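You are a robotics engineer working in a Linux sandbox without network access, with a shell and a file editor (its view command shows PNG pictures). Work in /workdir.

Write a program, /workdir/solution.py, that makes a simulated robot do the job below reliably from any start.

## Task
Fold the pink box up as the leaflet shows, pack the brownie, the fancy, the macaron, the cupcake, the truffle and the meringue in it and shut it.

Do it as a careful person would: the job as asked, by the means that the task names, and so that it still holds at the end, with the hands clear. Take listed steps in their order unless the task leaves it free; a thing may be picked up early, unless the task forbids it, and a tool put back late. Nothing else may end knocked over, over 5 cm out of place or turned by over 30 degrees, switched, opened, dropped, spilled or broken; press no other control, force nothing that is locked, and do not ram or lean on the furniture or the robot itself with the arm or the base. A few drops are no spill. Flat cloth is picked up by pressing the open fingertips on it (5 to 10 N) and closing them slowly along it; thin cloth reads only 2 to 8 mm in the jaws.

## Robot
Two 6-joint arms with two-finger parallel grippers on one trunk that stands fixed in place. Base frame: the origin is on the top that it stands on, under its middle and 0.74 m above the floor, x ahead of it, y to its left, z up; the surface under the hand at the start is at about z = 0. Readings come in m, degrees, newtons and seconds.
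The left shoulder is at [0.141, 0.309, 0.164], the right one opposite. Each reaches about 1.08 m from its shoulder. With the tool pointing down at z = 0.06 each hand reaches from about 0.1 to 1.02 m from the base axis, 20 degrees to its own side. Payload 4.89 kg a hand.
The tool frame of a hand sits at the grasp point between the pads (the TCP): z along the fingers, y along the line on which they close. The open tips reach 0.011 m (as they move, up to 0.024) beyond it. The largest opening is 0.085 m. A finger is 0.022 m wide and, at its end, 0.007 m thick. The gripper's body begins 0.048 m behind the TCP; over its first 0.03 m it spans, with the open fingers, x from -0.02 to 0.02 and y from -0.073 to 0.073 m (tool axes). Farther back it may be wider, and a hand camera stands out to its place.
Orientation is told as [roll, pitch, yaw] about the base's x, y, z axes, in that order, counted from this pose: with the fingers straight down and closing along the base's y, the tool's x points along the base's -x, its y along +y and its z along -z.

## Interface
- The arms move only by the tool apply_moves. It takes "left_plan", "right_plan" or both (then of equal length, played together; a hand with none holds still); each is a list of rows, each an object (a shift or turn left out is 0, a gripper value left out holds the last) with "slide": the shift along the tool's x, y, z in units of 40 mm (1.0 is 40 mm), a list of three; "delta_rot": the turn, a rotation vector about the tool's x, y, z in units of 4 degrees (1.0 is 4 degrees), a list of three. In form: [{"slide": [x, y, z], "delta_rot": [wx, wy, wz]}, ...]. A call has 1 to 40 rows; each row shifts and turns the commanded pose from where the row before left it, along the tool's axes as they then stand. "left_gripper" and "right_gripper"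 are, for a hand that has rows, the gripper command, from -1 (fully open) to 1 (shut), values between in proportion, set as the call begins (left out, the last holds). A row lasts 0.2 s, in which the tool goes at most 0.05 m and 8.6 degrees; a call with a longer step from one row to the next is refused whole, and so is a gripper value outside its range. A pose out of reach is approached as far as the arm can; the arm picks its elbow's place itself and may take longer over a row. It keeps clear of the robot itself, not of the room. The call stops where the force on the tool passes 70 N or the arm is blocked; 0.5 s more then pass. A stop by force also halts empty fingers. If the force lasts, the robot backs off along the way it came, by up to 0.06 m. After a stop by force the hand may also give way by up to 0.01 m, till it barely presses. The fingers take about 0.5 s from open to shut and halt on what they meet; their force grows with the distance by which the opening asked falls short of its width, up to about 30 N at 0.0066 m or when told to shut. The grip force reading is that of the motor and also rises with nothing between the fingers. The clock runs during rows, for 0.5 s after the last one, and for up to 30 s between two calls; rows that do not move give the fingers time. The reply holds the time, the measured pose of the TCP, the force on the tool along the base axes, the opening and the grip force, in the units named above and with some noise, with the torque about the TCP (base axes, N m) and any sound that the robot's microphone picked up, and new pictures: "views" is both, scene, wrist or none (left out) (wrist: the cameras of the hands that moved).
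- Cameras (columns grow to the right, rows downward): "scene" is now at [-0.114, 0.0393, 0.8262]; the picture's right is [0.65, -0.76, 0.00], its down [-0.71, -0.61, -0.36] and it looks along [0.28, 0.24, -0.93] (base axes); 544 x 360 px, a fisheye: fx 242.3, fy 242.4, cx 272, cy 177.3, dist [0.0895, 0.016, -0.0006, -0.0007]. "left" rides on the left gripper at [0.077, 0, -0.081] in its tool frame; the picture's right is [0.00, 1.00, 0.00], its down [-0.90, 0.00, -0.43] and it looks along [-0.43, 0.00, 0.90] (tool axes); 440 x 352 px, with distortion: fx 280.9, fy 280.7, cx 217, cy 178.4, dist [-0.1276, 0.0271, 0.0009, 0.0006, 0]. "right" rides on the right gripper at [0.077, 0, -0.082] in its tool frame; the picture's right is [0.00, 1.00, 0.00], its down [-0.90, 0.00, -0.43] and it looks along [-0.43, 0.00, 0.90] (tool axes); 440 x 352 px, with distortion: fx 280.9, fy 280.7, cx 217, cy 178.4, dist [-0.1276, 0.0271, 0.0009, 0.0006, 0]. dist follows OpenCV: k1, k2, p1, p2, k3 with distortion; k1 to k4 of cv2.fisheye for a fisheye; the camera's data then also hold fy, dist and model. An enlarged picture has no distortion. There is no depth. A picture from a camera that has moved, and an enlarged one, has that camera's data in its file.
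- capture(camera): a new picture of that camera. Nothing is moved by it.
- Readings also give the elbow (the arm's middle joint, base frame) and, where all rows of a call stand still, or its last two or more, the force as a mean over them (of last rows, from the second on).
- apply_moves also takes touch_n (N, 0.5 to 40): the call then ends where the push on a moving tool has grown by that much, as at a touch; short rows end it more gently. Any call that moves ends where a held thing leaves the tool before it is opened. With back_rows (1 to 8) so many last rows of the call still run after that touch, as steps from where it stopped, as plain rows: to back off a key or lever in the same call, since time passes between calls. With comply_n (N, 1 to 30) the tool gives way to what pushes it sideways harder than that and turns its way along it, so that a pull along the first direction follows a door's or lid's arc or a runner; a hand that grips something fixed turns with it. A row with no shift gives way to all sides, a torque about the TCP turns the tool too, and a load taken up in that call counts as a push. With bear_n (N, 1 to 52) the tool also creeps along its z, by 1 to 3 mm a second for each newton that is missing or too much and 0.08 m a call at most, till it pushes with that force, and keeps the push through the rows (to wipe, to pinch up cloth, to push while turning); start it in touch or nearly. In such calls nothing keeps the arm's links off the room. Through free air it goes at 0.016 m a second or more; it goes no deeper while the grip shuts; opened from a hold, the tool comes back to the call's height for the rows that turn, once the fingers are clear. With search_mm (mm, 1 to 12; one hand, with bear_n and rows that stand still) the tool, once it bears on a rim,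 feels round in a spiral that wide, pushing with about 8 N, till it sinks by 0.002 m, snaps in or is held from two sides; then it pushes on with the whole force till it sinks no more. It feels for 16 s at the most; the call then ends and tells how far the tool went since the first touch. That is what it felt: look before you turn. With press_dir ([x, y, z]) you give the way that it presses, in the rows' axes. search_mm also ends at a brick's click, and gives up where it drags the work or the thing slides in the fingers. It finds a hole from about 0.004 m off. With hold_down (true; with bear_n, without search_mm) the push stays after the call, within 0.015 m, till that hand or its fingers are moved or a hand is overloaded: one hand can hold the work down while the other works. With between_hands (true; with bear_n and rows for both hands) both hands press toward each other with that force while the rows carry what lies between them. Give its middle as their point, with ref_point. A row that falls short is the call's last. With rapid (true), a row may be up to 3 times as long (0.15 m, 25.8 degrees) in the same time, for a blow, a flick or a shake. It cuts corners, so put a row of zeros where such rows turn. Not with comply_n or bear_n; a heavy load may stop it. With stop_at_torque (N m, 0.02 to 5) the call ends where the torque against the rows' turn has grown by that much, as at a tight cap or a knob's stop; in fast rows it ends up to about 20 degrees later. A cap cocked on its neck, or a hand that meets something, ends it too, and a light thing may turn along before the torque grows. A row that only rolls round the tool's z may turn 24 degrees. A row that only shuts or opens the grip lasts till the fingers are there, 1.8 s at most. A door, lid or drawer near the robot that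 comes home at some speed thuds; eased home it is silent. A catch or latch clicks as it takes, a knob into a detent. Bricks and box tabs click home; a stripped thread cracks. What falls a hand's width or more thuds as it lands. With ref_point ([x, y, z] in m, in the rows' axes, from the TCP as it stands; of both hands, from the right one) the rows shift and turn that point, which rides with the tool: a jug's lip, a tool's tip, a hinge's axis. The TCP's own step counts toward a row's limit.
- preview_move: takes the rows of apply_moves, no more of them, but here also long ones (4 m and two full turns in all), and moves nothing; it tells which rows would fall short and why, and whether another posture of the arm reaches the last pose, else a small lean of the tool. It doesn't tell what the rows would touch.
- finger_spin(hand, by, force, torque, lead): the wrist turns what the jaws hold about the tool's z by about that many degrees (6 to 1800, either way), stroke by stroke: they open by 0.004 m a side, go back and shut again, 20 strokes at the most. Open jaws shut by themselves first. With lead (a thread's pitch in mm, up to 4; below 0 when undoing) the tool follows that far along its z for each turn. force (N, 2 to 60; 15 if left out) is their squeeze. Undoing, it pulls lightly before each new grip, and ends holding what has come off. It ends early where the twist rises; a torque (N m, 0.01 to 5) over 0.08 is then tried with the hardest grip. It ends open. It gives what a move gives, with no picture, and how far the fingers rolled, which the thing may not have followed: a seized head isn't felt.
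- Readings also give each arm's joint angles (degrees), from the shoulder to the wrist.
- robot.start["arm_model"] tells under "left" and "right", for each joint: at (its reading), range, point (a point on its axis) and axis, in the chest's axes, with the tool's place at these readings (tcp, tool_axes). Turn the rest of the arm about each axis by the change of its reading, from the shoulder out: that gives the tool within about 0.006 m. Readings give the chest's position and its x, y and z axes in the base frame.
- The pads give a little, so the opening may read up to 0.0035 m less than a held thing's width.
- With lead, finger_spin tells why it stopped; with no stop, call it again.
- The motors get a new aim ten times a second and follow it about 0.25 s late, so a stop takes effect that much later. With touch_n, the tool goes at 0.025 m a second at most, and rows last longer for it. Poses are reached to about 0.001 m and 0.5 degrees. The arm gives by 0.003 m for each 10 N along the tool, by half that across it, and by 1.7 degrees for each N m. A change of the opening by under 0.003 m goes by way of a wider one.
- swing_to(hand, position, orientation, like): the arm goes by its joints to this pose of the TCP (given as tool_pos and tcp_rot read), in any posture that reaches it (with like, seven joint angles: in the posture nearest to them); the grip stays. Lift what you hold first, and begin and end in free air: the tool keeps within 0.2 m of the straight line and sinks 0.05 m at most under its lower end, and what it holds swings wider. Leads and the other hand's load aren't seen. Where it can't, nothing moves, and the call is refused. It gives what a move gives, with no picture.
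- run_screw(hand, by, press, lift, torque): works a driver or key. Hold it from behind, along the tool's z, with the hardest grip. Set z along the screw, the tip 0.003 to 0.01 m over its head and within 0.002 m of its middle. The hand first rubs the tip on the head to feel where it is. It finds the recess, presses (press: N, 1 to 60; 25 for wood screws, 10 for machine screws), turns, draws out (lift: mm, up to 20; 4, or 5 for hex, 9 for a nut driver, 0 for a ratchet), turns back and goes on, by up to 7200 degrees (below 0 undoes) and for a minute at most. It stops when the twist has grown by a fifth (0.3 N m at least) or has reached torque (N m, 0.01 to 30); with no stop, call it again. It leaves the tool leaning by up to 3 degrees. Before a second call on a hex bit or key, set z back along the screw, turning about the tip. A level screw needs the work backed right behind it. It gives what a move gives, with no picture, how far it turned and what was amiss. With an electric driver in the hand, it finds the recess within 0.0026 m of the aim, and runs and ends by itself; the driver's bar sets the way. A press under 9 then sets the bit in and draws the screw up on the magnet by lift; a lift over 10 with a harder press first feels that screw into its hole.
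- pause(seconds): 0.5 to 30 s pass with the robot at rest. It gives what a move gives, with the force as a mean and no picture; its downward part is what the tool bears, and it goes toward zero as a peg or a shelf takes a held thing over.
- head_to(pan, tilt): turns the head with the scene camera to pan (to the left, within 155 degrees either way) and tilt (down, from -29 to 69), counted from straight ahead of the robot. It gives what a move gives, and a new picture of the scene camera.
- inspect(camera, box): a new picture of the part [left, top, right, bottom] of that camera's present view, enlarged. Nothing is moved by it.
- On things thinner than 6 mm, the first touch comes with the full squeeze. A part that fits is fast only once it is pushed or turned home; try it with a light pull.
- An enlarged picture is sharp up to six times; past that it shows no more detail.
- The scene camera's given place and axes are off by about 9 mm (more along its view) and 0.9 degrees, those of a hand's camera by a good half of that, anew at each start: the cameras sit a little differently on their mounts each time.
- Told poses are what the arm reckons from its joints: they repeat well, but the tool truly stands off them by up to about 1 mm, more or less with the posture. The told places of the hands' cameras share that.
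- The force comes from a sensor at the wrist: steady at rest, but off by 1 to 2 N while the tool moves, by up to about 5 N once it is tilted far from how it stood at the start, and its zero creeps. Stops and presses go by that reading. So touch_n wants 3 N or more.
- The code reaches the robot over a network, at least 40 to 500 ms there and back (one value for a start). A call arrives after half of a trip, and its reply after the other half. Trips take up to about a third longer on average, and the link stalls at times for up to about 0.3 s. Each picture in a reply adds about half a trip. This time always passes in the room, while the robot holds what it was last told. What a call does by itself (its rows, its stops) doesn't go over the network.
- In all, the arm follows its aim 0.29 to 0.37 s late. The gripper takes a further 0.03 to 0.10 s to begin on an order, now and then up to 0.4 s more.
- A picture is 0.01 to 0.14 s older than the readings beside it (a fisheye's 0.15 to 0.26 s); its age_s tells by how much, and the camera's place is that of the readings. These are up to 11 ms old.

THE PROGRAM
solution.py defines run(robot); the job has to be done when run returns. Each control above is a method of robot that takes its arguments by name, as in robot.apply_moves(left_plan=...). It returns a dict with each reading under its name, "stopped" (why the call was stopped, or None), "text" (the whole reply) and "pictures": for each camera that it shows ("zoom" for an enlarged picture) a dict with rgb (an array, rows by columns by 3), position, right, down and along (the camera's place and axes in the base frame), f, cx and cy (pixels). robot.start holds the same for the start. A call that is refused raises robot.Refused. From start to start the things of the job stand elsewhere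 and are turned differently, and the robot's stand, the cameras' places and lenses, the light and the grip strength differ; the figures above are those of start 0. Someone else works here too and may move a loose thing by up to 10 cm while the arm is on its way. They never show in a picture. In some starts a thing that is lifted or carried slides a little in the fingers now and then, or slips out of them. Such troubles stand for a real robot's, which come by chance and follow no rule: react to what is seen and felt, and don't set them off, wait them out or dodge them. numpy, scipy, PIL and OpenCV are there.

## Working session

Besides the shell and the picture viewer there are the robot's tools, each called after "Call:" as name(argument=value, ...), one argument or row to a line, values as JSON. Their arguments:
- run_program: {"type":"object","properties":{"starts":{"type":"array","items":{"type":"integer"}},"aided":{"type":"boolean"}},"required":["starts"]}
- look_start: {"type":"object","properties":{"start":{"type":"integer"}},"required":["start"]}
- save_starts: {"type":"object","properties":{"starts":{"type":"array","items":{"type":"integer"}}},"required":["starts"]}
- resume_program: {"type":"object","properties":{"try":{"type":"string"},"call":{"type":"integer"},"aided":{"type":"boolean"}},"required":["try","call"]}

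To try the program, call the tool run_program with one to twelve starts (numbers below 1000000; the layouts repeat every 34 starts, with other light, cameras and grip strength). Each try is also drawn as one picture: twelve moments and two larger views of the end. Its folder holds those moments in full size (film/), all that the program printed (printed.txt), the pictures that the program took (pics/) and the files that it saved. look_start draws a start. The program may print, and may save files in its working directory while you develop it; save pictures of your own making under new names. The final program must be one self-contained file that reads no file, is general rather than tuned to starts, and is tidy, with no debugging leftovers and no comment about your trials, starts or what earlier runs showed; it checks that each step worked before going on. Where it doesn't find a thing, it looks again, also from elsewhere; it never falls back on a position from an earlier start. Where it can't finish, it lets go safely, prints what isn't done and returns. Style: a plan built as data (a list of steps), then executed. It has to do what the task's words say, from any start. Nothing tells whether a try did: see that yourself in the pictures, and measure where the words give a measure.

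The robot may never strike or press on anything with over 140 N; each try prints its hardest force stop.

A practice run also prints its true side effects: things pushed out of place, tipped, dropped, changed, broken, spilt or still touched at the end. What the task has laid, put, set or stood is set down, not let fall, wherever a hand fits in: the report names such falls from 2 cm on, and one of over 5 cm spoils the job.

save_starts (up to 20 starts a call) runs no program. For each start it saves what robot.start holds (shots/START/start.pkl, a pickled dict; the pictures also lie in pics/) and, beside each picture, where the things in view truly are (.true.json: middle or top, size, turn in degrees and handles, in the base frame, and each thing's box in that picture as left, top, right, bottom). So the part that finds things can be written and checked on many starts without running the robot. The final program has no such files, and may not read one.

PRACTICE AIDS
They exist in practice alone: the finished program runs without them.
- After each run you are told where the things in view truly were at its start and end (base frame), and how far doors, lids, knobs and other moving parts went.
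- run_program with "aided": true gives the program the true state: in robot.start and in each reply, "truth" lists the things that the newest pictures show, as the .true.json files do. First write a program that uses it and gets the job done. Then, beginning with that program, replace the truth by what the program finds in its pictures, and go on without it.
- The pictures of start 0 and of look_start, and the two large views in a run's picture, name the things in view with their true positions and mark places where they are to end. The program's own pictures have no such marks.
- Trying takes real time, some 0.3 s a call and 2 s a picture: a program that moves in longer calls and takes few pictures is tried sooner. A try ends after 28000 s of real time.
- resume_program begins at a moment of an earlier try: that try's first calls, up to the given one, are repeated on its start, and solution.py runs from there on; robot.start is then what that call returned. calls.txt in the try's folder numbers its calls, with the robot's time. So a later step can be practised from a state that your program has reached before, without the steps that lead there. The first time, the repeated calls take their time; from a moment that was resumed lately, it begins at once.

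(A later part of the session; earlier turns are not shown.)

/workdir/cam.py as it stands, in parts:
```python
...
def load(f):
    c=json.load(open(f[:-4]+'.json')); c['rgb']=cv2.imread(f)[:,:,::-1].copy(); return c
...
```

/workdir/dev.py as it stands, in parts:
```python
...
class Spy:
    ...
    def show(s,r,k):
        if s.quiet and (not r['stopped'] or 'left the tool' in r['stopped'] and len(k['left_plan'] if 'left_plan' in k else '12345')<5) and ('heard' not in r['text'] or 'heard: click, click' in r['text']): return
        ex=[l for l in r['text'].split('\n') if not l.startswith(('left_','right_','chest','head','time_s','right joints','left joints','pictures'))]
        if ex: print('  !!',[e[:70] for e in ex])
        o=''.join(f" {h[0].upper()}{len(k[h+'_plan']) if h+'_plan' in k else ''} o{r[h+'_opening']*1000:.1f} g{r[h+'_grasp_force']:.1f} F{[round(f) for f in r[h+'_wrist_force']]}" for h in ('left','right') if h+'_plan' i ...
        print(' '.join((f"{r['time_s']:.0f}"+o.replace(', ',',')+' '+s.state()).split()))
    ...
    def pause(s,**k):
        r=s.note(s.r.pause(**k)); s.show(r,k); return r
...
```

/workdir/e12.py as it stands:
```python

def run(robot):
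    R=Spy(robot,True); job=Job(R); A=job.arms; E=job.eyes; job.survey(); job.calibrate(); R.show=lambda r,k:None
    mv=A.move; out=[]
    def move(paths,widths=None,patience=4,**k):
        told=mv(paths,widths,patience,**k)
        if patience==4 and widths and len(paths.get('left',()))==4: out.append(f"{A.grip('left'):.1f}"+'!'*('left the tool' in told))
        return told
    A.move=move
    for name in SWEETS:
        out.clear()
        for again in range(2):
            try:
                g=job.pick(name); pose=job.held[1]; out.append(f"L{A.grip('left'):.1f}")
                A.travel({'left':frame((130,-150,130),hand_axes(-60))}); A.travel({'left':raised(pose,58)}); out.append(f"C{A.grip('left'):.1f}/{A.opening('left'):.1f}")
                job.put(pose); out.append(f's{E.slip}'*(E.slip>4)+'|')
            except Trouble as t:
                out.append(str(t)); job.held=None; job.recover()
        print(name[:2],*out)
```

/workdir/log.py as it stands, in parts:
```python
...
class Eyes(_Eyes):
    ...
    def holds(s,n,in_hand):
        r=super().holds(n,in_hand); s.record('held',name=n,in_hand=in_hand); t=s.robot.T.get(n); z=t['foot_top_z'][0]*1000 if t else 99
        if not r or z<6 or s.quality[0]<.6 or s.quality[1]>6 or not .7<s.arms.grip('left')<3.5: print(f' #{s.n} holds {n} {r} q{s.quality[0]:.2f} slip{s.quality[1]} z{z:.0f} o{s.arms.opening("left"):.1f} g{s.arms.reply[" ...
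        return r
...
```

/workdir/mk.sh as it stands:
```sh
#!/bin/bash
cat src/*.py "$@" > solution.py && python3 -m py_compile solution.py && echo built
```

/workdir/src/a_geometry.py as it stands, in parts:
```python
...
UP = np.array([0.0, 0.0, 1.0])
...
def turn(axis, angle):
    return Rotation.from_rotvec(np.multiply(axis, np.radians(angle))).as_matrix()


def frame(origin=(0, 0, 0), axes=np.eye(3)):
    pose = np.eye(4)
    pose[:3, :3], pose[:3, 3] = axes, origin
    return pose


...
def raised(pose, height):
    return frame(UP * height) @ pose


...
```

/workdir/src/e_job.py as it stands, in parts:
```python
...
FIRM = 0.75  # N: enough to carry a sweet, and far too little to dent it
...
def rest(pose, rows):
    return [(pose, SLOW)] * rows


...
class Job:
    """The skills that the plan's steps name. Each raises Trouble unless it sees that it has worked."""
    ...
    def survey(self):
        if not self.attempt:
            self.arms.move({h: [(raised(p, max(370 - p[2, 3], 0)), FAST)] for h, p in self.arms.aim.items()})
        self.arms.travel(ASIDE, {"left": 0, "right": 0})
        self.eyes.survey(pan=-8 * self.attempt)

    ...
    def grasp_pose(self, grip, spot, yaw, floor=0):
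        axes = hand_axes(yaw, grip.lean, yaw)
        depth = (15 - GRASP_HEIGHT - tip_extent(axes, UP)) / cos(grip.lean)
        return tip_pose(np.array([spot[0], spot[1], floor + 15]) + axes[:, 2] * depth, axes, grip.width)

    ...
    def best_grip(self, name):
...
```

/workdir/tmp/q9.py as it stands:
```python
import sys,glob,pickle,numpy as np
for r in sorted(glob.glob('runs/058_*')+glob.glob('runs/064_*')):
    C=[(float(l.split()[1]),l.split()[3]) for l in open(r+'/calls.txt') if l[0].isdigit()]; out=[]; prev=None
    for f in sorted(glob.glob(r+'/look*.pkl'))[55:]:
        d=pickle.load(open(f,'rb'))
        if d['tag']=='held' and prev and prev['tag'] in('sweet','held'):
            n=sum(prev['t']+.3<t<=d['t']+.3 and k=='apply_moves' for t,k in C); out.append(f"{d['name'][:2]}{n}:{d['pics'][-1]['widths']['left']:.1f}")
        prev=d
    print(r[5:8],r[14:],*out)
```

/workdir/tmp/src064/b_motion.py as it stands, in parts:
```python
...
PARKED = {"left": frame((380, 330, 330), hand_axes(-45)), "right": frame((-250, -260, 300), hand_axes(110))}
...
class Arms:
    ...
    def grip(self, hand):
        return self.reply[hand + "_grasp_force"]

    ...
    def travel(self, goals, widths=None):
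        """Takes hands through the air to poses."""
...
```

Call:
run_program(
  starts=[46,52,56,6,41,45,3,13],
  aided=true,
)

```text
start 46: the program ran to its end; ended at 605 s after 375 calls; force stops 0; side effects: none; picture: runs/066_start46/film.png
truly, at the start (base frame, m): pink box middle [0.053, -0.201, 0.001], turned 143.0 degrees; brownie middle [0.491, 0.07, 0.011], turned -133.0 degrees; pink box inside top [0.052, -0.202, 0.002], turned 143.0 degrees; fancy middle [0.054, 0.222, 0.012], turned -143.0 degrees; macaron middle [0.271, 0.167, 0.012], turned 96.0 degrees; cupcake middle [0.486, 0.461, 0.018], turned 132.0 degrees; truffle middle [0.375, 0.184, 0.013], turned 108.0 degrees; meringue middle [0.36, 0.376, 0.016], turned -93.0 degrees; leaflet middle [0.383, -0.267, 0.133], turned -96.0 degrees; pink box left front ear middle [0.218, -0.193, 0.001], turned to -0.0 degrees (shut 90.0, open 0.0); pink box inner wall middle [0.151, -0.072, 0.001], turned to -0.0 degrees (shut 90.0, open 0.0); pink box wall top middle [0.134, -0.094, 0.001], turned to -0.0 degrees (shut 90.0, open 0.0)
truly, at the end (base frame, m): pink box middle [0.053, -0.201, 0.001], turned 143.0 degrees; brownie middle [0.494, 0.067, 0.011], turned -133.0 degrees; pink box inside top [0.052, -0.202, 0.002], turned 143.0 degrees; fancy middle [0.055, 0.22, 0.012], turned -147.0 degrees; macaron middle [0.273, 0.163, 0.012], turned 95.0 degrees; truffle middle [0.375, 0.182, 0.013], turned 105.0 degrees; meringue middle [0.359, 0.372, 0.016], turned -94.0 degrees; pink box right lid wing middle [-0.169, -0.297, 0.001], turned to 0.0 degrees (shut 90.0, open 0.0); pink box right back ear middle [-0.112, -0.207, 0.001], turned to 0.0 degrees (shut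 90.0, open 0.0); pink box lid middle [-0.074, -0.366, 0.001], turned to 0.0 degrees (shut 90.0, open 0.0); pink box lid flap middle [-0.133, -0.444, 0.001], turned to 0.0 degrees (shut 90.0, open 0.0); pink box back wall middle [-0.012, -0.285, 0.001], turned to -0.0 degrees (shut 90.0, open 0.0); pink box right side middle [-0.048, -0.124, 0.001], turned to 0.0 degrees (shut 90.0, open 0.0); pink box left lid wing middle [0.018, -0.44, 0.001], turned to 0.0 degrees (shut 90.0, open 0.0)
truly, parts that move: pink box left front ear turns from 90 (shut) to 0 (open) degrees: -0 at the start, -0 to -0 on the way, -0 at the end; pink box inner wall turns from 90 (shut) to 0 (open) degrees: -0 at the start, -0 to -0 on the way, -0 at the end; pink box wall top turns from 90 (shut) to 0 (open) degrees: -0 at the start, -0 to -0 on the way, -0 at the end; pink box right lid wing turns from 90 (shut) to 0 (open) degrees: 0 at the start, 0 to 0 on the way, 0 at the end; pink box right back ear turns from 90 (shut) to 0 (open) degrees: 0 at the start, 0 to 0 on the way, 0 at the end; pink box lid turns from 90 (shut) to 0 (open) degrees: 0 at the start, 0 to 0 on the way, 0 at the end; pink box lid flap turns from 90 (shut) to 0 (open) degrees: 0 at the start, 0 to 0 on the way, 0 at the end; pink box back wall turns from 90 (shut) to 0 (open) degrees: -0 at the start, -0 to -0 on the way, -0 at the end
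br 0.8 L0.8 C0.7/33.6 s6| 1.4 L1.5 C0.7/33.6 |
fa 1.0 L1.0 C0.5/39.6 | 2.1 L2.6 C2.6/39.3 |
ma 3.8 L3.2 C4.5/41.1 | 3.2 L3.5 C3.6/41.1 |
cu 0.9 L0.3 C0.7/36.9 | 1.1 L0.2 C0.9/37.2 |
tr 1.4 L0.9 C0.8/29.7 | 0.3 0.8 2.1 L1.3 C1.6/29.1 |
me 1.7 L2.0 C1.3/39.6 | 0.9 L1.3 C0.4/39.6 |

start 52: the program ran to its end; ended at 526 s after 409 calls; force stops 0; side effects: taste cupcake was dropped, not set down; cupcake was let fall 6 cm into its place; picture: runs/066_start52/film.png
truly, at the start (base frame, m): pink box middle [0.092, -0.182, 0.001], turned -172.0 degrees; brownie middle [0.228, 0.225, 0.011], turned 176.0 degrees; pink box inside top [0.093, -0.183, 0.002], turned -172.0 degrees; fancy middle [0.067, 0.112, 0.012], turned 93.0 degrees; macaron middle [0.28, 0.151, 0.012], turned -132.0 degrees; cupcake middle [0.401, 0.09, 0.018], turned -172.0 degrees; truffle middle [0.423, 0.311, 0.013], turned 19.0 degrees; meringue middle [0.359, 0.429, 0.016], turned -18.0 degrees; leaflet middle [0.446, -0.232, 0.133], turned -83.0 degrees; pink box left front ear middle [0.203, -0.059, 0.001], turned to -0.0 degrees (shut 90.0, open 0.0); plug middle [0.25, 0.34, 0.014], turned -168.0 degrees; pink box left side middle [0.218, -0.164, 0.001], turned to 0.0 degrees (shut 90.0, open 0.0)
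truly, at the end (base frame, m): pink box middle [0.092, -0.182, 0.001], turned -172.0 degrees; brownie middle [0.227, 0.225, 0.011], turned 177.0 degrees; pink box inside top [0.093, -0.183, 0.002], turned -172.0 degrees; fancy middle [0.068, 0.112, 0.012], turned 94.0 degrees; macaron middle [0.28, 0.151, 0.012], turned -131.0 degrees; cupcake middle [0.399, 0.09, 0.018], turned -177.0 degrees; truffle middle [0.422, 0.312, 0.013], turned 17.0 degrees; meringue middle [0.358, 0.431, 0.016], turned -16.0 degrees; plug middle [0.25, 0.34, 0.014], turned -168.0 degrees; pink box right side middle [-0.033, -0.2, 0.001], turned to 0.0 degrees (shut 90.0, open 0.0); pink box right back ear middle [-0.018, -0.304, 0.001], turned to 0.0 degrees (shut 90.0, open 0.0); pink box right front ear middle [-0.048, -0.094, 0.001], turned to -0.0 degrees (shut 90.0, open 0.0); pink box right lid wing middle [0.005, -0.408, 0.001], turned to 0.0 degrees (shut 90.0, open 0.0)
truly, parts that move: pink box left front ear turns from 90 (shut) to 0 (open) degrees: -0 at the start, -0 to -0 on the way, -0 at the end; pink box left side turns from 90 (shut) to 0 (open) degrees: 0 at the start, 0 to 0 on the way, 0 at the end; pink box right side turns from 90 (shut) to 0 (open) degrees: 0 at the start, 0 to 0 on the way, 0 at the end; pink box right back ear turns from 90 (shut) to 0 (open) degrees: 0 at the start, 0 to 0 on the way, 0 at the end; pink box right front ear turns from 90 (shut) to 0 (open) degrees: -0 at the start, -0 to -0 on the way, -0 at the end; pink box right lid wing turns from 90 (shut) to 0 (open) degrees: 0 at the start, 0 to 0 on the way, 0 at the end; pink box wall top turns from 90 (shut) to 0 (open) degrees: -0 at the start, -0 to -0 on the way, -0 at the end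; pink box front wall turns from 90 (shut) to 0 (open) degrees: -0 at the start, -0 to -0 on the way, -0 at the end
br 0.7 1.3 L0.0 C0.0/32.5 the brownie has slipped out of the fingers 1.0 L0.9 C1.0/33.6 |
fa 1.9 L2.8 C1.9/39.1 | 1.0 L1.6 C1.6/39.5 |
ma 1.7 L1.5 C2.1/40.9 | 0.1! 0.0 0.1 1.0 L0.4 C0.2/39.5 |
cu 1.8 L0.1 C0.0/37.2 the cupcake has slipped out of the fingers 0.7! 1.6 L1.3 C2.0/36.5 s6|
tr 0.7 0.2 1.4 L2.3 C1.9/29.3 | 0.1 0.8 L1.0 C1.0/29.3 |
me 0.1 0.0 0.1 2.1 L2.7 C1.5/38.4 | 0.0 0.9 L0.9 C1.0/38.8 |

start 56: the program ran to its end; ended at 484 s after 384 calls; force stops 0; side effects: none; picture: runs/066_start56/film.png
truly, at the start (base frame, m): pink box middle [0.169, -0.246, 0.001], turned 169.0 degrees; brownie middle [0.429, 0.138, 0.011], turned 128.0 degrees; pink box inside top [0.169, -0.248, 0.002], turned 169.0 degrees; fancy middle [0.238, 0.053, 0.012], turned -110.0 degrees; macaron middle [0.266, 0.125, 0.012], turned 164.0 degrees; cupcake middle [0.322, 0.02, 0.018], turned -16.0 degrees; truffle middle [0.462, 0.258, 0.013], turned -1.0 degrees; meringue middle [0.278, 0.218, 0.016], turned -57.0 degrees; leaflet middle [0.457, -0.342, 0.133], turned -88.0 degrees; pink box left front ear middle [0.314, -0.165, 0.001], turned to -0.0 degrees (shut 90.0, open 0.0); pink box left side middle [0.294, -0.27, 0.001], turned to 0.0 degrees (shut 90.0, open 0.0); plug middle [0.25, 0.34, 0.014], turned -168.0 degrees; pink box left back ear middle [0.275, -0.373, 0.001], turned to 0.0 degrees (shut 90.0, open 0.0)
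truly, at the end (base frame, m): pink box middle [0.169, -0.246, 0.001], turned 169.0 degrees; brownie middle [0.428, 0.138, 0.011], turned 128.0 degrees; pink box inside top [0.169, -0.248, 0.002], turned 169.0 degrees; fancy middle [0.238, 0.054, 0.012], turned -109.0 degrees; macaron middle [0.265, 0.125, 0.012], turned 165.0 degrees; cupcake middle [0.322, 0.021, 0.018], turned -15.0 degrees; meringue middle [0.278, 0.218, 0.016], turned -57.0 degrees; plug middle [0.25, 0.34, 0.014], turned -168.0 degrees; pink box inner wall middle [0.199, -0.087, 0.001], turned to -0.0 degrees (shut 90.0, open 0.0); pink box wall top middle [0.194, -0.115, 0.001], turned to -0.0 degrees (shut 90.0, open 0.0); pink box front wall middle [0.189, -0.143, 0.001], turned to -0.0 degrees (shut 90.0, open 0.0); pink box left front ear middle [0.314, -0.165, 0.001], turned to -0.0 degrees (shut 90.0, open 0.0); pink box right front ear middle [0.065, -0.118, 0.001], turned to -0.0 degrees (shut 90.0, open 0.0); pink box right back ear middle [0.025, -0.326, 0.001], turned to 0.0 degrees (shut 90.0, open 0.0); pink box right side middle [0.045, -0.223, 0.001], turned to 0.0 degrees (shut 90.0, open 0.0); pink box right lid wing middle [0.014, -0.432, 0.001], turned to 0.0 degrees (shut 90.0, open 0.0)
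truly, parts that move: pink box left front ear turns from 90 (shut) to 0 (open) degrees: -0 at the start, -0 to -0 on the way, -0 at the end; pink box left side turns from 90 (shut) to 0 (open) degrees: 0 at the start, 0 to 0 on the way, 0 at the end; pink box left back ear turns from 90 (shut) to 0 (open) degrees: 0 at the start, 0 to 0 on the way, 0 at the end; pink box right side turns from 90 (shut) to 0 (open) degrees: 0 at the start, 0 to 0 on the way, 0 at the end; pink box right lid wing turns from 90 (shut) to 0 (open) degrees: 0 at the start, 0 to 0 on the way, 0 at the end; pink box right back ear turns from 90 (shut) to 0 (open) degrees: 0 at the start, 0 to 0 on the way, 0 at the end; pink box wall top turns from 90 (shut) to 0 (open) degrees: -0 at the start, -0 to -0 on the way, -0 at the end; pink box inner wall turns from 90 (shut) to 0 (open) degrees: -0 at the start, -0 to -0 on the way, -0 at the end
br 1.2 L0.7 C1.5/34.0 | 0.9 L0.9 C1.4/33.5 |
fa 1.7 L1.8 C1.3/39.2 | 1.2! L1.3 C1.4/39.2 |
ma 0.4 0.3 1.0 L1.3 C0.9/40.4 | 2.0 L2.5 C3.0/41.6 |
cu 0.1 0.1! 1.1 L0.3 C0.6/36.9 | 0.1 0.1! 0.8! L1.1 C0.6/36.4 |
tr 0.9 L1.4 C0.5/30.4 | 1.6 L1.1 C1.6/30.4 |
me 1.2 L1.6 C1.0/39.6 | 0.4 1.5 L0.8 C0.8/39.6 |

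start 6: the program ran to its end; ended at 635 s after 400 calls; force stops 0; side effects: none; picture: runs/066_start6/film.png
truly, at the start (base frame, m): pink box middle [0.076, -0.219, 0.001], turned -154.0 degrees; brownie middle [0.033, 0.099, 0.011], turned 54.0 degrees; pink box inside top [0.076, -0.22, 0.002], turned -154.0 degrees; fancy middle [0.114, 0.216, 0.012], turned 127.0 degrees; macaron middle [0.373, 0.182, 0.012], turned 153.0 degrees; cupcake middle [0.179, 0.131, 0.018], turned 46.0 degrees; truffle middle [0.472, 0.347, 0.013], turned -87.0 degrees; meringue middle [0.515, 0.25, 0.016], turned 108.0 degrees; leaflet middle [0.435, -0.222, 0.133], turned -94.0 degrees; plug middle [0.25, 0.34, 0.014], turned -168.0 degrees; pink box left front ear middle [0.143, -0.068, 0.001], turned to -0.0 degrees (shut 90.0, open 0.0); pink box left side middle [0.19, -0.163, 0.001], turned to 0.0 degrees (shut 90.0, open 0.0)
truly, at the end (base frame, m): pink box middle [0.076, -0.219, 0.001], turned -154.0 degrees; brownie middle [0.035, 0.1, 0.011], turned 54.0 degrees; pink box inside top [0.076, -0.22, 0.002], turned -154.0 degrees; fancy middle [0.112, 0.216, 0.012], turned 125.0 degrees; macaron middle [0.372, 0.181, 0.012], turned 153.0 degrees; cupcake middle [0.178, 0.133, 0.018], turned 45.0 degrees; truffle middle [0.471, 0.347, 0.013], turned -90.0 degrees; meringue middle [0.515, 0.25, 0.016], turned 108.0 degrees; plug middle [0.25, 0.34, 0.014], turned -168.0 degrees; pink box right front ear middle [-0.085, -0.18, 0.001], turned to -0.0 degrees (shut 90.0, open 0.0); pink box right side middle [-0.038, -0.275, 0.001], turned to 0.0 degrees (shut 90.0, open 0.0); pink box right back ear middle [0.009, -0.369, 0.001], turned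 to 0.0 degrees (shut 90.0, open 0.0); pink box front wall middle [0.029, -0.124, 0.001], turned to -0.0 degrees (shut 90.0, open 0.0); pink box wall top middle [0.017, -0.099, 0.001], turned to -0.0 degrees (shut 90.0, open 0.0); pink box inner wall middle [0.004, -0.074, 0.001], turned to -0.0 degrees (shut 90.0, open 0.0)
truly, parts that move: pink box left front ear turns from 90 (shut) to 0 (open) degrees: -0 at the start, -0 to -0 on the way, -0 at the end; pink box left side turns from 90 (shut) to 0 (open) degrees: 0 at the start, 0 to 0 on the way, 0 at the end; pink box right front ear turns from 90 (shut) to 0 (open) degrees: -0 at the start, -0 to -0 on the way, -0 at the end; pink box right side turns from 90 (shut) to 0 (open) degrees: 0 at the start, 0 to 0 on the way, 0 at the end; pink box front wall turns from 90 (shut) to 0 (open) degrees: -0 at the start, -0 to -0 on the way, -0 at the end; pink box wall top turns from 90 (shut) to 0 (open) degrees: -0 at the start, -0 to -0 on the way, -0 at the end; pink box inner wall turns from 90 (shut) to 0 (open) degrees: -0 at the start, -0 to -0 on the way, -0 at the end; pink box right back ear turns from 90 (shut) to 0 (open) degrees: 0 at the start, 0 to 0 on the way, 0 at the end
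br 1.0 L1.3 C0.5/33.3 | 0.4 0.9! L1.3 C1.2/33.7 |
fa 4.6 L4.6 C4.1/38.9 | 2.1 L1.7 C1.5/39.3 |
ma 1.5 L1.2 C1.6/40.9 | 1.5! L1.8 C2.3/41.6 |
cu 0.5 0.9! 1.1! L0.6 C1.1/37.3 | 0.7 0.7 1.1! L0.1 C0.2/37.3 |
tr 0.0 1.2 L1.5 C1.0/29.7 | 0.9 0.3 1.1 L0.7 C0.6/29.0 |
me 0.0 1.2 L0.8 C1.0/39.6 | 0.8 1.7 L1.5 C1.0/39.6 |

start 41: the program ran to its end; ended at 566 s after 418 calls; force stops 0; side effects: taste brownie was dropped, not set down; brownie was let fall 8 cm into its place; picture: runs/066_start41/film.png
truly, at the start (base frame, m): pink box middle [0.091, -0.235, 0.001], turned 144.0 degrees; brownie middle [0.343, 0.194, 0.011], turned -63.0 degrees; pink box inside top [0.091, -0.236, 0.002], turned 144.0 degrees; fancy middle [0.122, 0.15, 0.012], turned 151.0 degrees; macaron middle [0.212, 0.219, 0.012], turned -157.0 degrees; cupcake middle [0.447, 0.112, 0.018], turned -55.0 degrees; truffle middle [0.428, 0.236, 0.013], turned 84.0 degrees; meringue middle [0.351, 0.31, 0.016], turned 100.0 degrees; leaflet middle [0.43, -0.188, 0.133], turned -96.0 degrees
truly, at the end (base frame, m): pink box middle [0.091, -0.235, 0.001], turned 144.0 degrees; brownie middle [0.324, 0.066, 0.011], turned -102.0 degrees; pink box inside top [0.091, -0.236, 0.002], turned 144.0 degrees; fancy middle [0.122, 0.149, 0.012], turned 153.0 degrees; macaron middle [0.211, 0.218, 0.012], turned -156.0 degrees; cupcake middle [0.447, 0.112, 0.018], turned -60.0 degrees; truffle middle [0.436, 0.289, 0.013], turned 85.0 degrees; meringue middle [0.35, 0.311, 0.016], turned 102.0 degrees; plug middle [0.25, 0.34, 0.014], turned -168.0 degrees; pink box right lid wing middle [-0.129, -0.335, 0.001], turned to 0.0 degrees (shut 90.0, open 0.0); pink box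 right back ear middle [-0.073, -0.244, 0.001], turned to 0.0 degrees (shut 90.0, open 0.0); pink box right side middle [-0.011, -0.16, 0.001], turned to 0.0 degrees (shut 90.0, open 0.0); pink box lid middle [-0.032, -0.402, 0.001], turned to -0.0 degrees (shut 90.0, open 0.0); pink box lid flap middle [-0.09, -0.481, 0.001], turned to 0.0 degrees (shut 90.0, open 0.0); pink box back wall middle [0.029, -0.32, 0.001], turned to -0.0 degrees (shut 90.0, open 0.0)
truly, parts that move: pink box right lid wing turns from 90 (shut) to 0 (open) degrees: 0 at the start, 0 to 0 on the way, 0 at the end; pink box right back ear turns from 90 (shut) to 0 (open) degrees: 0 at the start, 0 to 0 on the way, 0 at the end; pink box right side turns from 90 (shut) to 0 (open) degrees: 0 at the start, 0 to 0 on the way, 0 at the end; pink box lid turns from 90 (shut) to 0 (open) degrees: -0 at the start, -0 to -0 on the way, -0 at the end; pink box lid flap turns from 90 (shut) to 0 (open) degrees: 0 at the start, 0 to 0 on the way, 0 at the end; pink box back wall turns from 90 (shut) to 0 (open) degrees: -0 at the start, -0 to -0 on the way, -0 at the end; pink box left front ear turns from 90 (shut) to 0 (open) degrees: -0 at the start, -0 to -0 on the way, -0 at the end; pink box inner wall turns from 90 (shut) to 0 (open) degrees: -0 at the start, -0 to -0 on the way, -0 at the end
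br 1.5 L1.1 C1.1/33.2 s6| 0.7 1.6 L0.8 C0.1/32.4 the brownie has slipped out of the fingers
fa 1.8 L1.8 C1.8/39.2 | 0.6 1.7 L1.4 C1.2/39.6 |
ma 0.1 1.7 L2.1 C1.8/41.3 | 2.2 L2.3 C2.6/41.3 |
cu 0.8 0.4! 0.1! 0.5 0.8 L1.2 C0.8/36.4 | 0.4 0.4! 1.2 L0.3 C0.7/36.9 s6|
tr 0.1 1.3 L0.9 C1.1/29.6 | 1.4 L1.0 C1.6/30.4 |
me 1.0 L1.2 C1.1/39.2 | 0.4 0.0 0.8 L1.5 C2.0/38.8 |

start 45: the program ran to its end; ended at 511 s after 397 calls; force stops 0; side effects: none; picture: runs/066_start45/film.png
truly, at the start (base frame, m): pink box middle [0.102, -0.176, 0.001], turned -171.0 degrees; brownie middle [0.316, 0.255, 0.011], turned 32.0 degrees; pink box inside top [0.102, -0.178, 0.002], turned -171.0 degrees; fancy middle [0.08, 0.21, 0.012], turned 143.0 degrees; macaron middle [0.225, 0.05, 0.012], turned -107.0 degrees; cupcake middle [0.446, 0.087, 0.018], turned -100.0 degrees; truffle middle [0.5, 0.239, 0.013], turned -21.0 degrees; meringue middle [0.356, 0.428, 0.016], turned -75.0 degrees; leaflet middle [0.466, -0.183, 0.133], turned -84.0 degrees; plug middle [0.25, 0.34, 0.014], turned -168.0 degrees; pink box left front ear middle [0.211, -0.051, 0.001], turned to -0.0 degrees (shut 90.0, open 0.0); pink box left side middle [0.228, -0.157, 0.001], turned to 0.0 degrees (shut 90.0, open 0.0)
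truly, at the end (base frame, m): pink box middle [0.102, -0.176, 0.001], turned -171.0 degrees; brownie middle [0.316, 0.252, 0.011], turned 32.0 degrees; pink box inside top [0.102, -0.178, 0.002], turned -171.0 degrees; fancy middle [0.083, 0.208, 0.012], turned 142.0 degrees; macaron middle [0.227, 0.048, 0.012], turned -106.0 degrees; cupcake middle [0.448, 0.083, 0.018], turned -101.0 degrees; truffle middle [0.5, 0.239, 0.013], turned -20.0 degrees; meringue middle [0.355, 0.427, 0.016], turned -75.0 degrees; plug middle [0.25, 0.34, 0.014], turned -168.0 degrees; pink box right side middle [-0.024, -0.196, 0.001], turned to 0.0 degrees (shut 90.0, open 0.0); pink box right back ear middle [-0.007, -0.3, 0.001], turned to 0.0 degrees (shut 90.0, open 0.0); pink box right front ear middle [-0.04, -0.091, 0.001], turned to -0.0 degrees (shut 90.0, open 0.0); pink box right lid wing middle [0.019, -0.404, 0.001], turned to 0.0 degrees (shut 90.0, open 0.0)
truly, parts that move: pink box left front ear turns from 90 (shut) to 0 (open) degrees: -0 at the start, -0 to -0 on the way, -0 at the end; pink box left side turns from 90 (shut) to 0 (open) degrees: 0 at the start, 0 to 0 on the way, 0 at the end; pink box right side turns from 90 (shut) to 0 (open) degrees: 0 at the start, 0 to 0 on the way, 0 at the end; pink box right front ear turns from 90 (shut) to 0 (open) degrees: -0 at the start, -0 to -0 on the way, -0 at the end; pink box right back ear turns from 90 (shut) to 0 (open) degrees: 0 at the start, 0 to 0 on the way, 0 at the end; pink box right lid wing turns from 90 (shut) to 0 (open) degrees: 0 at the start, 0 to 0 on the way, 0 at the end; pink box inner wall turns from 90 (shut) to 0 (open) degrees: -0 at the start, -0 to -0 on the way, -0 at the end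; pink box wall top turns from 90 (shut) to 0 (open) degrees: -0 at the start, -0 to -0 on the way, -0 at the end
br 1.6 L1.1 C0.2/33.1 | 0.9 L0.6 C0.6/33.7 s6|
fa 0.8 L1.0 C0.6/39.6 | 2.1 L1.6 C2.3/39.2 |
ma 1.1 L1.2 C1.2/40.9 | 3.0 L3.2 C3.5/41.6 |
cu 0.7 1.4 L0.5 C0.8/36.7 | 0.7 0.4! 0.8! L0.5 C0.6/36.4 |
tr 0.1 1.7 L1.4 C0.9/30.1 | 0.9 L0.8 C1.0/30.1 |
me 0.1 0.1 0.0 0.0 2.5 L2.6 C2.3/38.3 | 0.0 0.1 0.0 0.9 L0.5 C0.5/38.3 |

start 3: the program ran to its end; ended at 509 s after 386 calls; force stops 0; side effects: none; picture: runs/066_start3/film.png
truly, at the start (base frame, m): pink box middle [0.152, -0.25, 0.001], turned 178.0 degrees; brownie middle [0.348, 0.095, 0.011], turned -62.0 degrees; pink box inside top [0.152, -0.251, 0.002], turned 178.0 degrees; fancy middle [0.019, 0.157, 0.012], turned -146.0 degrees; macaron middle [0.381, 0.004, 0.012], turned 34.0 degrees; cupcake middle [0.42, 0.401, 0.018], turned -161.0 degrees; meringue middle [0.462, 0.159, 0.016], turned -152.0 degrees; leaflet middle [0.443, -0.281, 0.133], turned -104.0 degrees; plug middle [0.25, 0.34, 0.014], turned -168.0 degrees; pink box left front ear middle [0.283, -0.149, 0.001], turned to -0.0 degrees (shut 90.0, open 0.0); pink box left side middle [0.279, -0.255, 0.001], turned to 0.0 degrees (shut 90.0, open 0.0)
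truly, at the end (base frame, m): pink box middle [0.152, -0.25, 0.001], turned 178.0 degrees; brownie middle [0.348, 0.095, 0.011], turned -62.0 degrees; pink box inside top [0.152, -0.251, 0.002], turned 178.0 degrees; fancy middle [0.018, 0.158, 0.012], turned -146.0 degrees; macaron middle [0.382, 0.004, 0.012], turned 34.0 degrees; cupcake middle [0.422, 0.402, 0.018], turned -165.0 degrees; truffle middle [0.148, 0.302, 0.013], turned -98.0 degrees; meringue middle [0.461, 0.161, 0.016], turned -152.0 degrees; plug middle [0.25, 0.34, 0.014], turned -168.0 degrees; pink box left front ear middle [0.283, -0.149, 0.001], turned to -0.0 degrees (shut 90.0, open 0.0); pink box inner wall middle [0.159, -0.088, 0.001], turned to -0.0 degrees (shut 90.0, open 0.0); pink box right side middle [0.025, -0.244, 0.001], turned to 0.0 degrees (shut 90.0, open 0.0); pink box right back ear middle [0.021, -0.349, 0.001], turned to 0.0 degrees (shut 90.0, open 0.0); pink box wall top middle [0.158, -0.116, 0.001], turned to -0.0 degrees (shut 90.0, open 0.0); pink box right front ear middle [0.03, -0.138, 0.001], turned to -0.0 degrees (shut 90.0, open 0.0); leaflet middle [0.443, -0.281, 0.133], turned -104.0 degrees
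truly, parts that move: pink box left front ear turns from 90 (shut) to 0 (open) degrees: -0 at the start, -0 to -0 on the way, -0 at the end; pink box left side turns from 90 (shut) to 0 (open) degrees: 0 at the start, 0 to 0 on the way, 0 at the end; pink box right side turns from 90 (shut) to 0 (open) degrees: 0 at the start, 0 to 0 on the way, 0 at the end; pink box right front ear turns from 90 (shut) to 0 (open) degrees: -0 at the start, -0 to -0 on the way, -0 at the end; pink box right back ear turns from 90 (shut) to 0 (open) degrees: 0 at the start, 0 to 0 on the way, 0 at the end; pink box wall top turns from 90 (shut) to 0 (open) degrees: -0 at the start, -0 to -0 on the way, -0 at the end; pink box inner wall turns from 90 (shut) to 0 (open) degrees: -0 at the start, -0 to -0 on the way, -0 at the end; pink box front wall turns from 90 (shut) to 0 (open) degrees: -0 at the start, -0 to -0 on the way, -0 at the end
br 1.1 L0.9 C1.1/33.7 | 0.8 L0.9 C0.4/34.0 |
fa 1.2 L1.3 C1.3/39.6 | 0.7 1.4 L1.3 C1.8/39.6 |
ma 1.4 L1.7 C1.9/41.7 | 2.7 L2.4 C1.8/41.7 |
cu 0.5 0.9 L0.1 C0.6/37.2 | 1.0! 1.4! L0.9 C0.3/37.2 |
tr 1.5 L1.1 C1.3/29.9 | 0.5 1.9 L1.3 C1.2/29.9 |
me 1.3 L1.3 C1.6/39.6 | 1.0 1.9 L2.0 C1.2/39.6 |

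start 13: the program ran to its end; ended at 556 s after 425 calls; force stops 0; side effects: taste cupcake was dropped, not set down; cupcake was let fall 13 cm into its place; picture: runs/066_start13/film.png
truly, at the start (base frame, m): pink box middle [0.126, -0.188, 0.001], turned 175.0 degrees; brownie middle [0.107, 0.155, 0.011], turned 66.0 degrees; pink box inside top [0.126, -0.189, 0.002], turned 175.0 degrees; fancy middle [0.317, 0.209, 0.012], turned 62.0 degrees; macaron middle [0.28, -0.005, 0.012], turned 11.0 degrees; cupcake middle [0.541, 0.238, 0.018], turned -91.0 degrees; truffle middle [0.434, 0.228, 0.013], turned -178.0 degrees; meringue middle [0.221, 0.064, 0.016], turned 4.0 degrees; leaflet middle [0.471, -0.105, 0.133], turned -89.0 degrees; pink box left front ear middle [0.262, -0.094, 0.001], turned to -0.0 degrees (shut 90.0, open 0.0); pink box left side middle [0.252, -0.2, 0.001], turned to 0.0 degrees (shut 90.0, open 0.0); plug middle [0.25, 0.34, 0.014], turned -168.0 degrees
truly, at the end (base frame, m): pink box middle [0.126, -0.188, 0.001], turned 175.0 degrees; brownie middle [0.109, 0.154, 0.011], turned 66.0 degrees; pink box inside top [0.126, -0.189, 0.002], turned 175.0 degrees; fancy middle [0.31, 0.144, 0.012], turned 68.0 degrees; macaron middle [0.28, -0.003, 0.012], turned 11.0 degrees; cupcake middle [0.332, -0.061, 0.018], turned -130.0 degrees; meringue middle [0.221, 0.066, 0.016], turned 4.0 degrees; pink box inner wall middle [0.141, -0.027, 0.001], turned to -0.0 degrees (shut 90.0, open 0.0); pink box wall top middle [0.139, -0.055, 0.001], turned to 0.0 degrees (shut 90.0, open 0.0); pink box left front ear middle [0.262, -0.094, 0.001], turned to -0.0 degrees (shut 90.0, open 0.0); pink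 box front wall middle [0.136, -0.083, 0.001], turned to 0.1 degrees (shut 90.0, open 0.0); pink box right front ear middle [0.01, -0.07, 0.001], turned to 0.0 degrees (shut 90.0, open 0.0); pink box left side middle [0.252, -0.2, 0.001], turned to -0.0 degrees (shut 90.0, open 0.0); plug middle [0.25, 0.34, 0.014], turned -168.0 degrees; leaflet middle [0.471, -0.105, 0.133], turned -89.0 degrees; pink box right side middle [-0.001, -0.176, 0.001], turned to 0.0 degrees (shut 90.0, open 0.0)
truly, parts that move: pink box left front ear turns from 90 (shut) to 0 (open) degrees: -0 at the start, -0 to -0 on the way, -0 at the end; pink box left side turns from 90 (shut) to 0 (open) degrees: 0 at the start, 0 to 0 on the way, -0 at the end; pink box right back ear turns from 90 (shut) to 0 (open) degrees: 0 at the start, 0 to 0 on the way, -0 at the end; pink box right side turns from 90 (shut) to 0 (open) degrees: 0 at the start, 0 to 0 on the way, 0 at the end; pink box right lid wing turns from 90 (shut) to 0 (open) degrees: 0 at the start, 0 to 0 on the way, 0 at the end; pink box right front ear turns from 90 (shut) to 0 (open) degrees: -0 at the start, -0 to -0 on the way, 0 at the end; pink box wall top turns from 90 (shut) to 0 (open) degrees: -0 at the start, -0 to -0 on the way, 0 at the end; pink box front wall turns from 90 (shut) to 0 (open) degrees: -0 at the start, -0 to 0.1 on the way, 0.1 at the end
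br 1.4 L0.9 C1.6/33.1 | 1.1 L0.3 C1.2/33.5 s6|
fa 2.0 L2.3 C1.6/39.4 | 1.5 L1.2 C1.0/39.8 |
ma 1.4! L1.2 C1.2/41.0 | 0.2 0.3 1.9 L1.8 C1.7/40.6 |
cu 0.4 0.0! 0.7! 0.4 0.7! 0.3! 1.5 L1.9 C0.6/34.7 s6| 0.8 0.4 0.7! 1.5 L1.6 C0.0/36.3 the cupcake has slipped out of the fingers
tr 0.9 L0.9 C1.2/30.4 | 0.7 0.1! 0.4 0.3 1.6 L1.3 C1.6/28.9 |
me 0.9 1.9 L1.9 C1.9/39.8 | 1.4 L0.9 C0.8/39.8 |
```

```bash
cd /workdir
cat > tmp/q10.py <<'E'
import sys,glob,pickle,numpy as np
for r in sorted(sum((glob.glob(f'runs/{a}_*') for a in sys.argv[1:]),[])):
    out=[];prev=None
    for f in sorted(glob.glob(r+'/look*.pkl'))[50:]:
        d=pickle.load(open(f,'rb'))
        if d['tag']=='held':
            p=d['pics'][-1]; t=d['truth'][d['name']]; e=(p['poses']['left']@d['in_hand'])
            c=e@np.array([0,0,t['size'][2]*500,1]); s=c[2]-t['centre'][2]*1000
            out.append((f" {d['name'][:2]}{p['widths']['left']:.0f}:" if prev!=d['name'] else ',')+f"{s:.0f}"+(f"t{t['tilt']}" if t['tilt']>4 else '')); prev=d['name']
    print(r[5:8],r[14:],''.join(out))
E
python3 tmp/q10.py 058 064
```

```text
058 0  br31:-0,0 fa39:-0,-1 ma41:-0,-1,-0,-1 cu36:1,1 tr29:1,1 me39:15,15,1,1
058 1  br31:-0,1 fa38:15,-0,0 ma40:-0,-1 cu37:-1,-1 tr30:1,-0 me39:14,-1,0
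058 13  br30:-1,-1 fa39:-1,-1 ma40:14,0,0 cu37:-1,-1 tr29:15,-0,-0 me40:1,-0
058 14  br32:1,2,-0,-0 fa39:-0,-1 ma41:-1,-0 cu37:-1,-2 tr29:-2,-2 me40:2,1
058 2  br32:0,0 fa39:0,-0 ma41:0,1 cu36:-0,-1 tr29:-0,-0 me39:0,0
058 3  br32:-0,-0 fa39:0,1 ma42:1,0 cu37:-1,-0 tr30:-1,-1,-0,-1 me40:2,1
058 4  br30:-0,0 fa38:14,14,-1,-1 ma41:-1,-1 cu36:-1,-0 tr29:15,1,1 me40:1,1
058 6  br31:0,-0 fa39:-2,3 ma41:-1,-1 cu36:-2,-1 tr30:-2,-3 me39:-1,76,76,-2,-2
064 41  br31:-0,0 fa39:1,1 ma41:1,1 cu35:-0,-0 tr29:-1,-0 me39:1,1
064 42  br30:0,1 fa39:1,1 ma39:1,-0 cu36:2,2 tr29:1,1 me39:1,0
064 43  br30:0,0 fa39:-0,0 ma42:0,-1 cu36:-2,-0 tr28:0,0 me39:-0,1
064 44  br30:-1,-2 fa39:-1,-1 ma42:-2,-1 cu36:-2,-2 tr29:1,1 me40:2,2
064 45  br31:1,0 fa39:-0,-1 ma42:-1,-0 cu36:1,0 tr30:1,1 me38:0,-0
064 46  br26:-0,-0 fa36:-0,-0 ma41:1,1 cu34:0,0 tr29:0,0 me39:0,1
064 49  br30:-2,-2 fa37:-0,-0 ma41:0,-0 cu34:-1,-1 tr30:-2,-2 me40:-0,-0
064 50  br30:0,1 fa38:-0,-0 ma41:-1,-1 cu34:0,0 tr29:0,-0 me39:1,0
064 51  br42:-0,-0,-1,-2 fa37:-0,-1 ma40:-0,0 cu35:1,1 tr30:2,2 me40:2,2
064 52  br30:-0,-0 fa39:-2,-1 ma41:-1,-1 cu36:-1,-1 tr28:-0,0 me40:1,1
064 56  br31:-0,0 fa39:0,-1 ma42:0,-0 cu36:-2,-1 tr29:1,1 me37:1,1
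064 57  br31:1,1 fa39:1,-0 ma42:1,0 cu36:0,-0 tr30:2,2 me38:1,1
```

```bash
cd /workdir && grep -h "holds" runs/064_*/printed.txt | awk '{print $3,$7,$8,$9}' | sort | tr '\n' ';'; echo; grep -h "holds" runs/058_*/printed.txt | awk '{print $3,$4,$7,$8,$9}' | sort | tr '\n' ';'; echo; for r in 047 048 049 050 051 052 053 054 055 056 057; do ls -d runs/${r}_* | tr '\n' ' '; done; head -c 600 runs/066_start52/calls.txt; grep -n "left the" runs/066_start52/calls.txt | head
```

```text
brownie z76 o29.6 g3.5;cupcake z15 o33.6 g0.7;cupcake z78 o36.4 g0.7;fancy z15 o39.1 g3.5;fancy z15 o39.2 g3.8;fancy z78 o39.2 g3.9;macaron z15 o40.8 g4.7;macaron z15 o41.1 g4.8;macaron z15 o41.2 g6.6;macaron z15 o41.2 g8.9;macaron z15 o41.3 g3.7;macaron z15 o41.5 g3.6;macaron z15 o41.5 g7.2;macaron z15 o41.6 g4.3;macaron z15 o41.6 g4.9;macaron z58 o41.6 g4.1;macaron z76 o41.2 g7.4;macaron z76 o41.6 g5.1;macaron z77 o40.8 g4.3;macaron z77 o41.1 g4.7;macaron z77 o41.2 g7.9;macaron z77 o41.5 g4.4;macaron z77 o41.5 g6.5;macaron z78 o41.6 g5.1;meringue z15 o37.2 g0.7;
brownie True z14 o31.6 g0.7;brownie True z15 o32.0 g0.6;brownie True z56 o31.6 g0.7;brownie True z76 o32.0 g0.9;cupcake True z14 o36.1 g1.3;cupcake True z15 o36.7 g1.3;cupcake True z78 o36.7 g0.8;fancy False z0 o38.4 g0.0;fancy False z0 o38.4 g0.0;fancy False z0 o38.4 g0.1;fancy False z0 o38.4 g0.1;fancy True z72 o39.3 g2.3;macaron False z0 o40.2 g0.1;meringue False z0 o38.9 g0.0;meringue False z0 o38.9 g0.0;meringue False z0 o38.9 g0.0;meringue False z0 o38.9 g0.0;meringue False z0 o39.4 g0.0;meringue True z76 o39.6 g1.1;truffle False z0 o28.8 g0.0;truffle False z0 o28.9 g0.1;
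runs/047_start12 runs/047_start17 runs/047_start3 runs/047_start8 runs/048_start1 runs/048_start12 runs/048_start17 runs/048_start8 runs/048_start9 runs/049_start12 runs/049_start17 runs/049_start3 runs/050_start12 runs/051_start17 runs/052_start12 runs/053_start12 runs/054_start17 runs/055_start1 runs/055_start3 runs/056_start0 runs/056_start13 runs/056_start14 runs/056_start19 runs/056_start21 runs/056_start3 runs/056_start4 runs/056_start5 runs/057_start13 runs/057_start19 runs/057_start3 runs/057_start5 1 1.3 s apply_moves
2 3.2 s preview_move
3 8.3 s apply_moves
4 9.7 s head_to
5 9.8 s inspect
6 10.9 s inspect
7 11.0 s inspect
8 12.9 s preview_move
9 18.7 s apply_moves
10 19.8 s pause
11 19.8 s capture
12 19.9 s preview_move
13 22.9 s apply_moves
14 23.9 s pause
15 24.0 s capture
16 24.3 s preview_move
17 31.6 s apply_moves
18 32.7 s pause
19 32.7 s capture
20 32.8 s preview_move
21 35.8 s apply_moves
22 36.8 s pause
23 36.9 s capture
24 37.4 s preview_move
25 41.1 s apply_moves
26 42.2 s pause
27 42.2 s capture
28 42.4 s preview_move
29 45.3 s apply_moves
30 46.4 s pause
31 46.4 s capture
3
```

```bash
cd /workdir && python3 tmp/q9.py
```

```text
058 0 br3:30.7 fa4:39.1 ma3:41.2 ma2:41.2 ma3:41.2 cu3:36.5 tr3:29.3 me3:38.9 me4:38.9 me4:38.3
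058 1 br3:30.9 fa4:38.4 fa4:38.1 ma3:40.5 cu4:36.7 tr3:29.6 me3:39.4 me4:38.8
058 13 br3:30.4 fa3:39.4 ma4:40.2 ma4:39.8 cu4:36.7 tr4:28.9 tr4:28.1 me3:39.8
058 14 br4:31.6 br2:31.6 br3:32.0 fa3:38.8 ma3:40.8 cu3:36.7 tr4:29.2 me3:39.6
058 2 br4:32.0 fa3:39.2 ma4:40.8 cu3:36.0 tr4:29.2 me3:39.2
058 3 br3:31.6 fa3:39.3 ma3:41.7 cu3:36.7 tr3:29.9 tr2:29.9 tr3:29.9 me3:39.9
058 4 br3:30.4 fa3:38.4 fa4:38.4 fa4:37.5 ma3:40.7 cu3:36.1 tr4:28.8 tr4:28.1 me3:39.6
058 6 br3:31.4 fa3:39.3 ma3:41.3 cu3:35.6 tr3:29.7 me3:38.9 me0:38.9 me3:39.3
064 41 br3:31.2 fa3:39.2 ma3:41.3 cu5:35.2 tr4:29.1 me7:39.2
064 42 br3:30.0 fa3:39.1 ma12:38.9 cu3:36.4 tr4:29.3 me7:39.1
064 43 br6:29.5 fa4:38.9 ma3:41.5 cu3:36.4 tr10:27.6 me3:39.1
064 44 br3:30.4 fa3:39.1 ma3:41.5 cu3:36.3 tr3:29.1 me3:39.7
064 45 br3:30.8 fa3:39.2 ma3:41.6 cu3:36.0 tr3:29.5 me9:38.3
064 46 br18:25.5 fa14:36.0 ma3:40.8 cu8:33.6 tr3:29.1 me5:39.3
064 49 br3:29.6 fa8:37.2 ma3:41.2 cu5:33.6 tr3:29.6 me3:39.6
064 50 br3:29.6 fa4:38.4 ma3:41.1 cu11:34.0 tr6:28.7 me5:38.8
064 51 br3:41.8 br2:41.8 br3:30.7 fa10:37.2 ma4:40.3 cu6:34.7 tr3:30.1 me3:39.7
064 52 br3:30.0 fa3:39.1 ma3:41.2 cu3:35.9 tr8:27.6 me5:39.5
064 56 br4:31.2 fa3:39.2 ma3:41.6 cu4:36.4 tr3:29.1 me18:37.2
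064 57 br3:30.7 fa3:39.3 ma3:41.6 cu3:36.3 tr3:30.0 me9:38.3
```

```bash
cd /workdir && cat > e13.py <<'E'

def run(robot):
    R=Spy(robot,True); job=Job(R); A=job.arms; E=job.eyes; job.survey(); R.show=lambda r,k:None
    for name,depths in (('brownie',(1.2,3.5)),('cupcake',(3.1,4.3))):
        if name not in R.T: continue
        for depth in depths:
            for _ in range(2):
                t=R.T[name]; E.sweets[name]=np.array([t['centre'][0]*1000,t['centre'][1]*1000,t['yaw']]); g=job.best_grip(name); pose=job.grasp_pose(g,E.sweets[name],g.yaw)
                A.travel({**PARKED,'left':raised(pose,70)},{'left':g.width+18}); A.move({'left':[(raised(pose,40),10)]*3}); R.capture(camera='left')
                if R.T[name]['centre']==t['centre']: break
            A.move({'left':[(pose,10)]}); out=[]; A.move({'left':rest(pose,2)},{'left':g.width+8})
            def close(w):
                told=A.move({'left':rest(pose,2)},{'left':w+3.2})+A.move({'left':rest(pose,4)},{'left':w},patience=1)
                return f"{A.grip('left'):.1f}"+'!'*('left the tool' in told)
            def note(tag,path):
                told=A.move({'left':path}); R.capture(camera='left'); t=R.T[name]
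                out.append(f"{tag}{A.grip('left'):.1f}{'!'*told.count('left the tool')}z{t['foot_top_z'][0]*1000:.0f}"+(f"t{t['tilt']}" if t['tilt']>1 else ''))
            out.append(close(g.width-depth)); up=raised(pose,18)
            note('L',[(up,6)]); out.append(str([round(R.pause(seconds=.5)['left_grasp_force'],1) for _ in range(6)]).replace(' ',''))
            note('R',rest(up,40))
            for _ in range(2): note('S',[(frame((0,0,8))@up,25),(up,25)]*10)
            for _ in range(2): note('Y',[(up@frame((0,12,0)),48),(up@frame((0,-12,0)),48)]*10+[(up,48)])
            for _ in range(2): note('T',[(up@frame(axes=turn(UP,25)),48),(up@frame(axes=turn(UP,-25)),48)]*2+[(up,48)])
            A.move({'left':[(raised(pose,max(18-R.T[name]['foot_top_z'][0]*1000,0)),6)]}); A.move({'left':rest(A.aim['left'],2)+[(pose,5)]},{'left':g.width+8})
            out.append('probe')
            for d in np.arange(0,6,.5):
                close(g.width-d)
                if A.grip('left')>.25: break
            print(name,depth,g.lean,*out,d,A.grip('left'))
            A.move({'left':rest(pose,2)+[(raised(pose,70),20)]},{'left':g.width+18}); R.capture(camera='left')
E
./mk.sh dev.py e13.py
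```

```text
built
```

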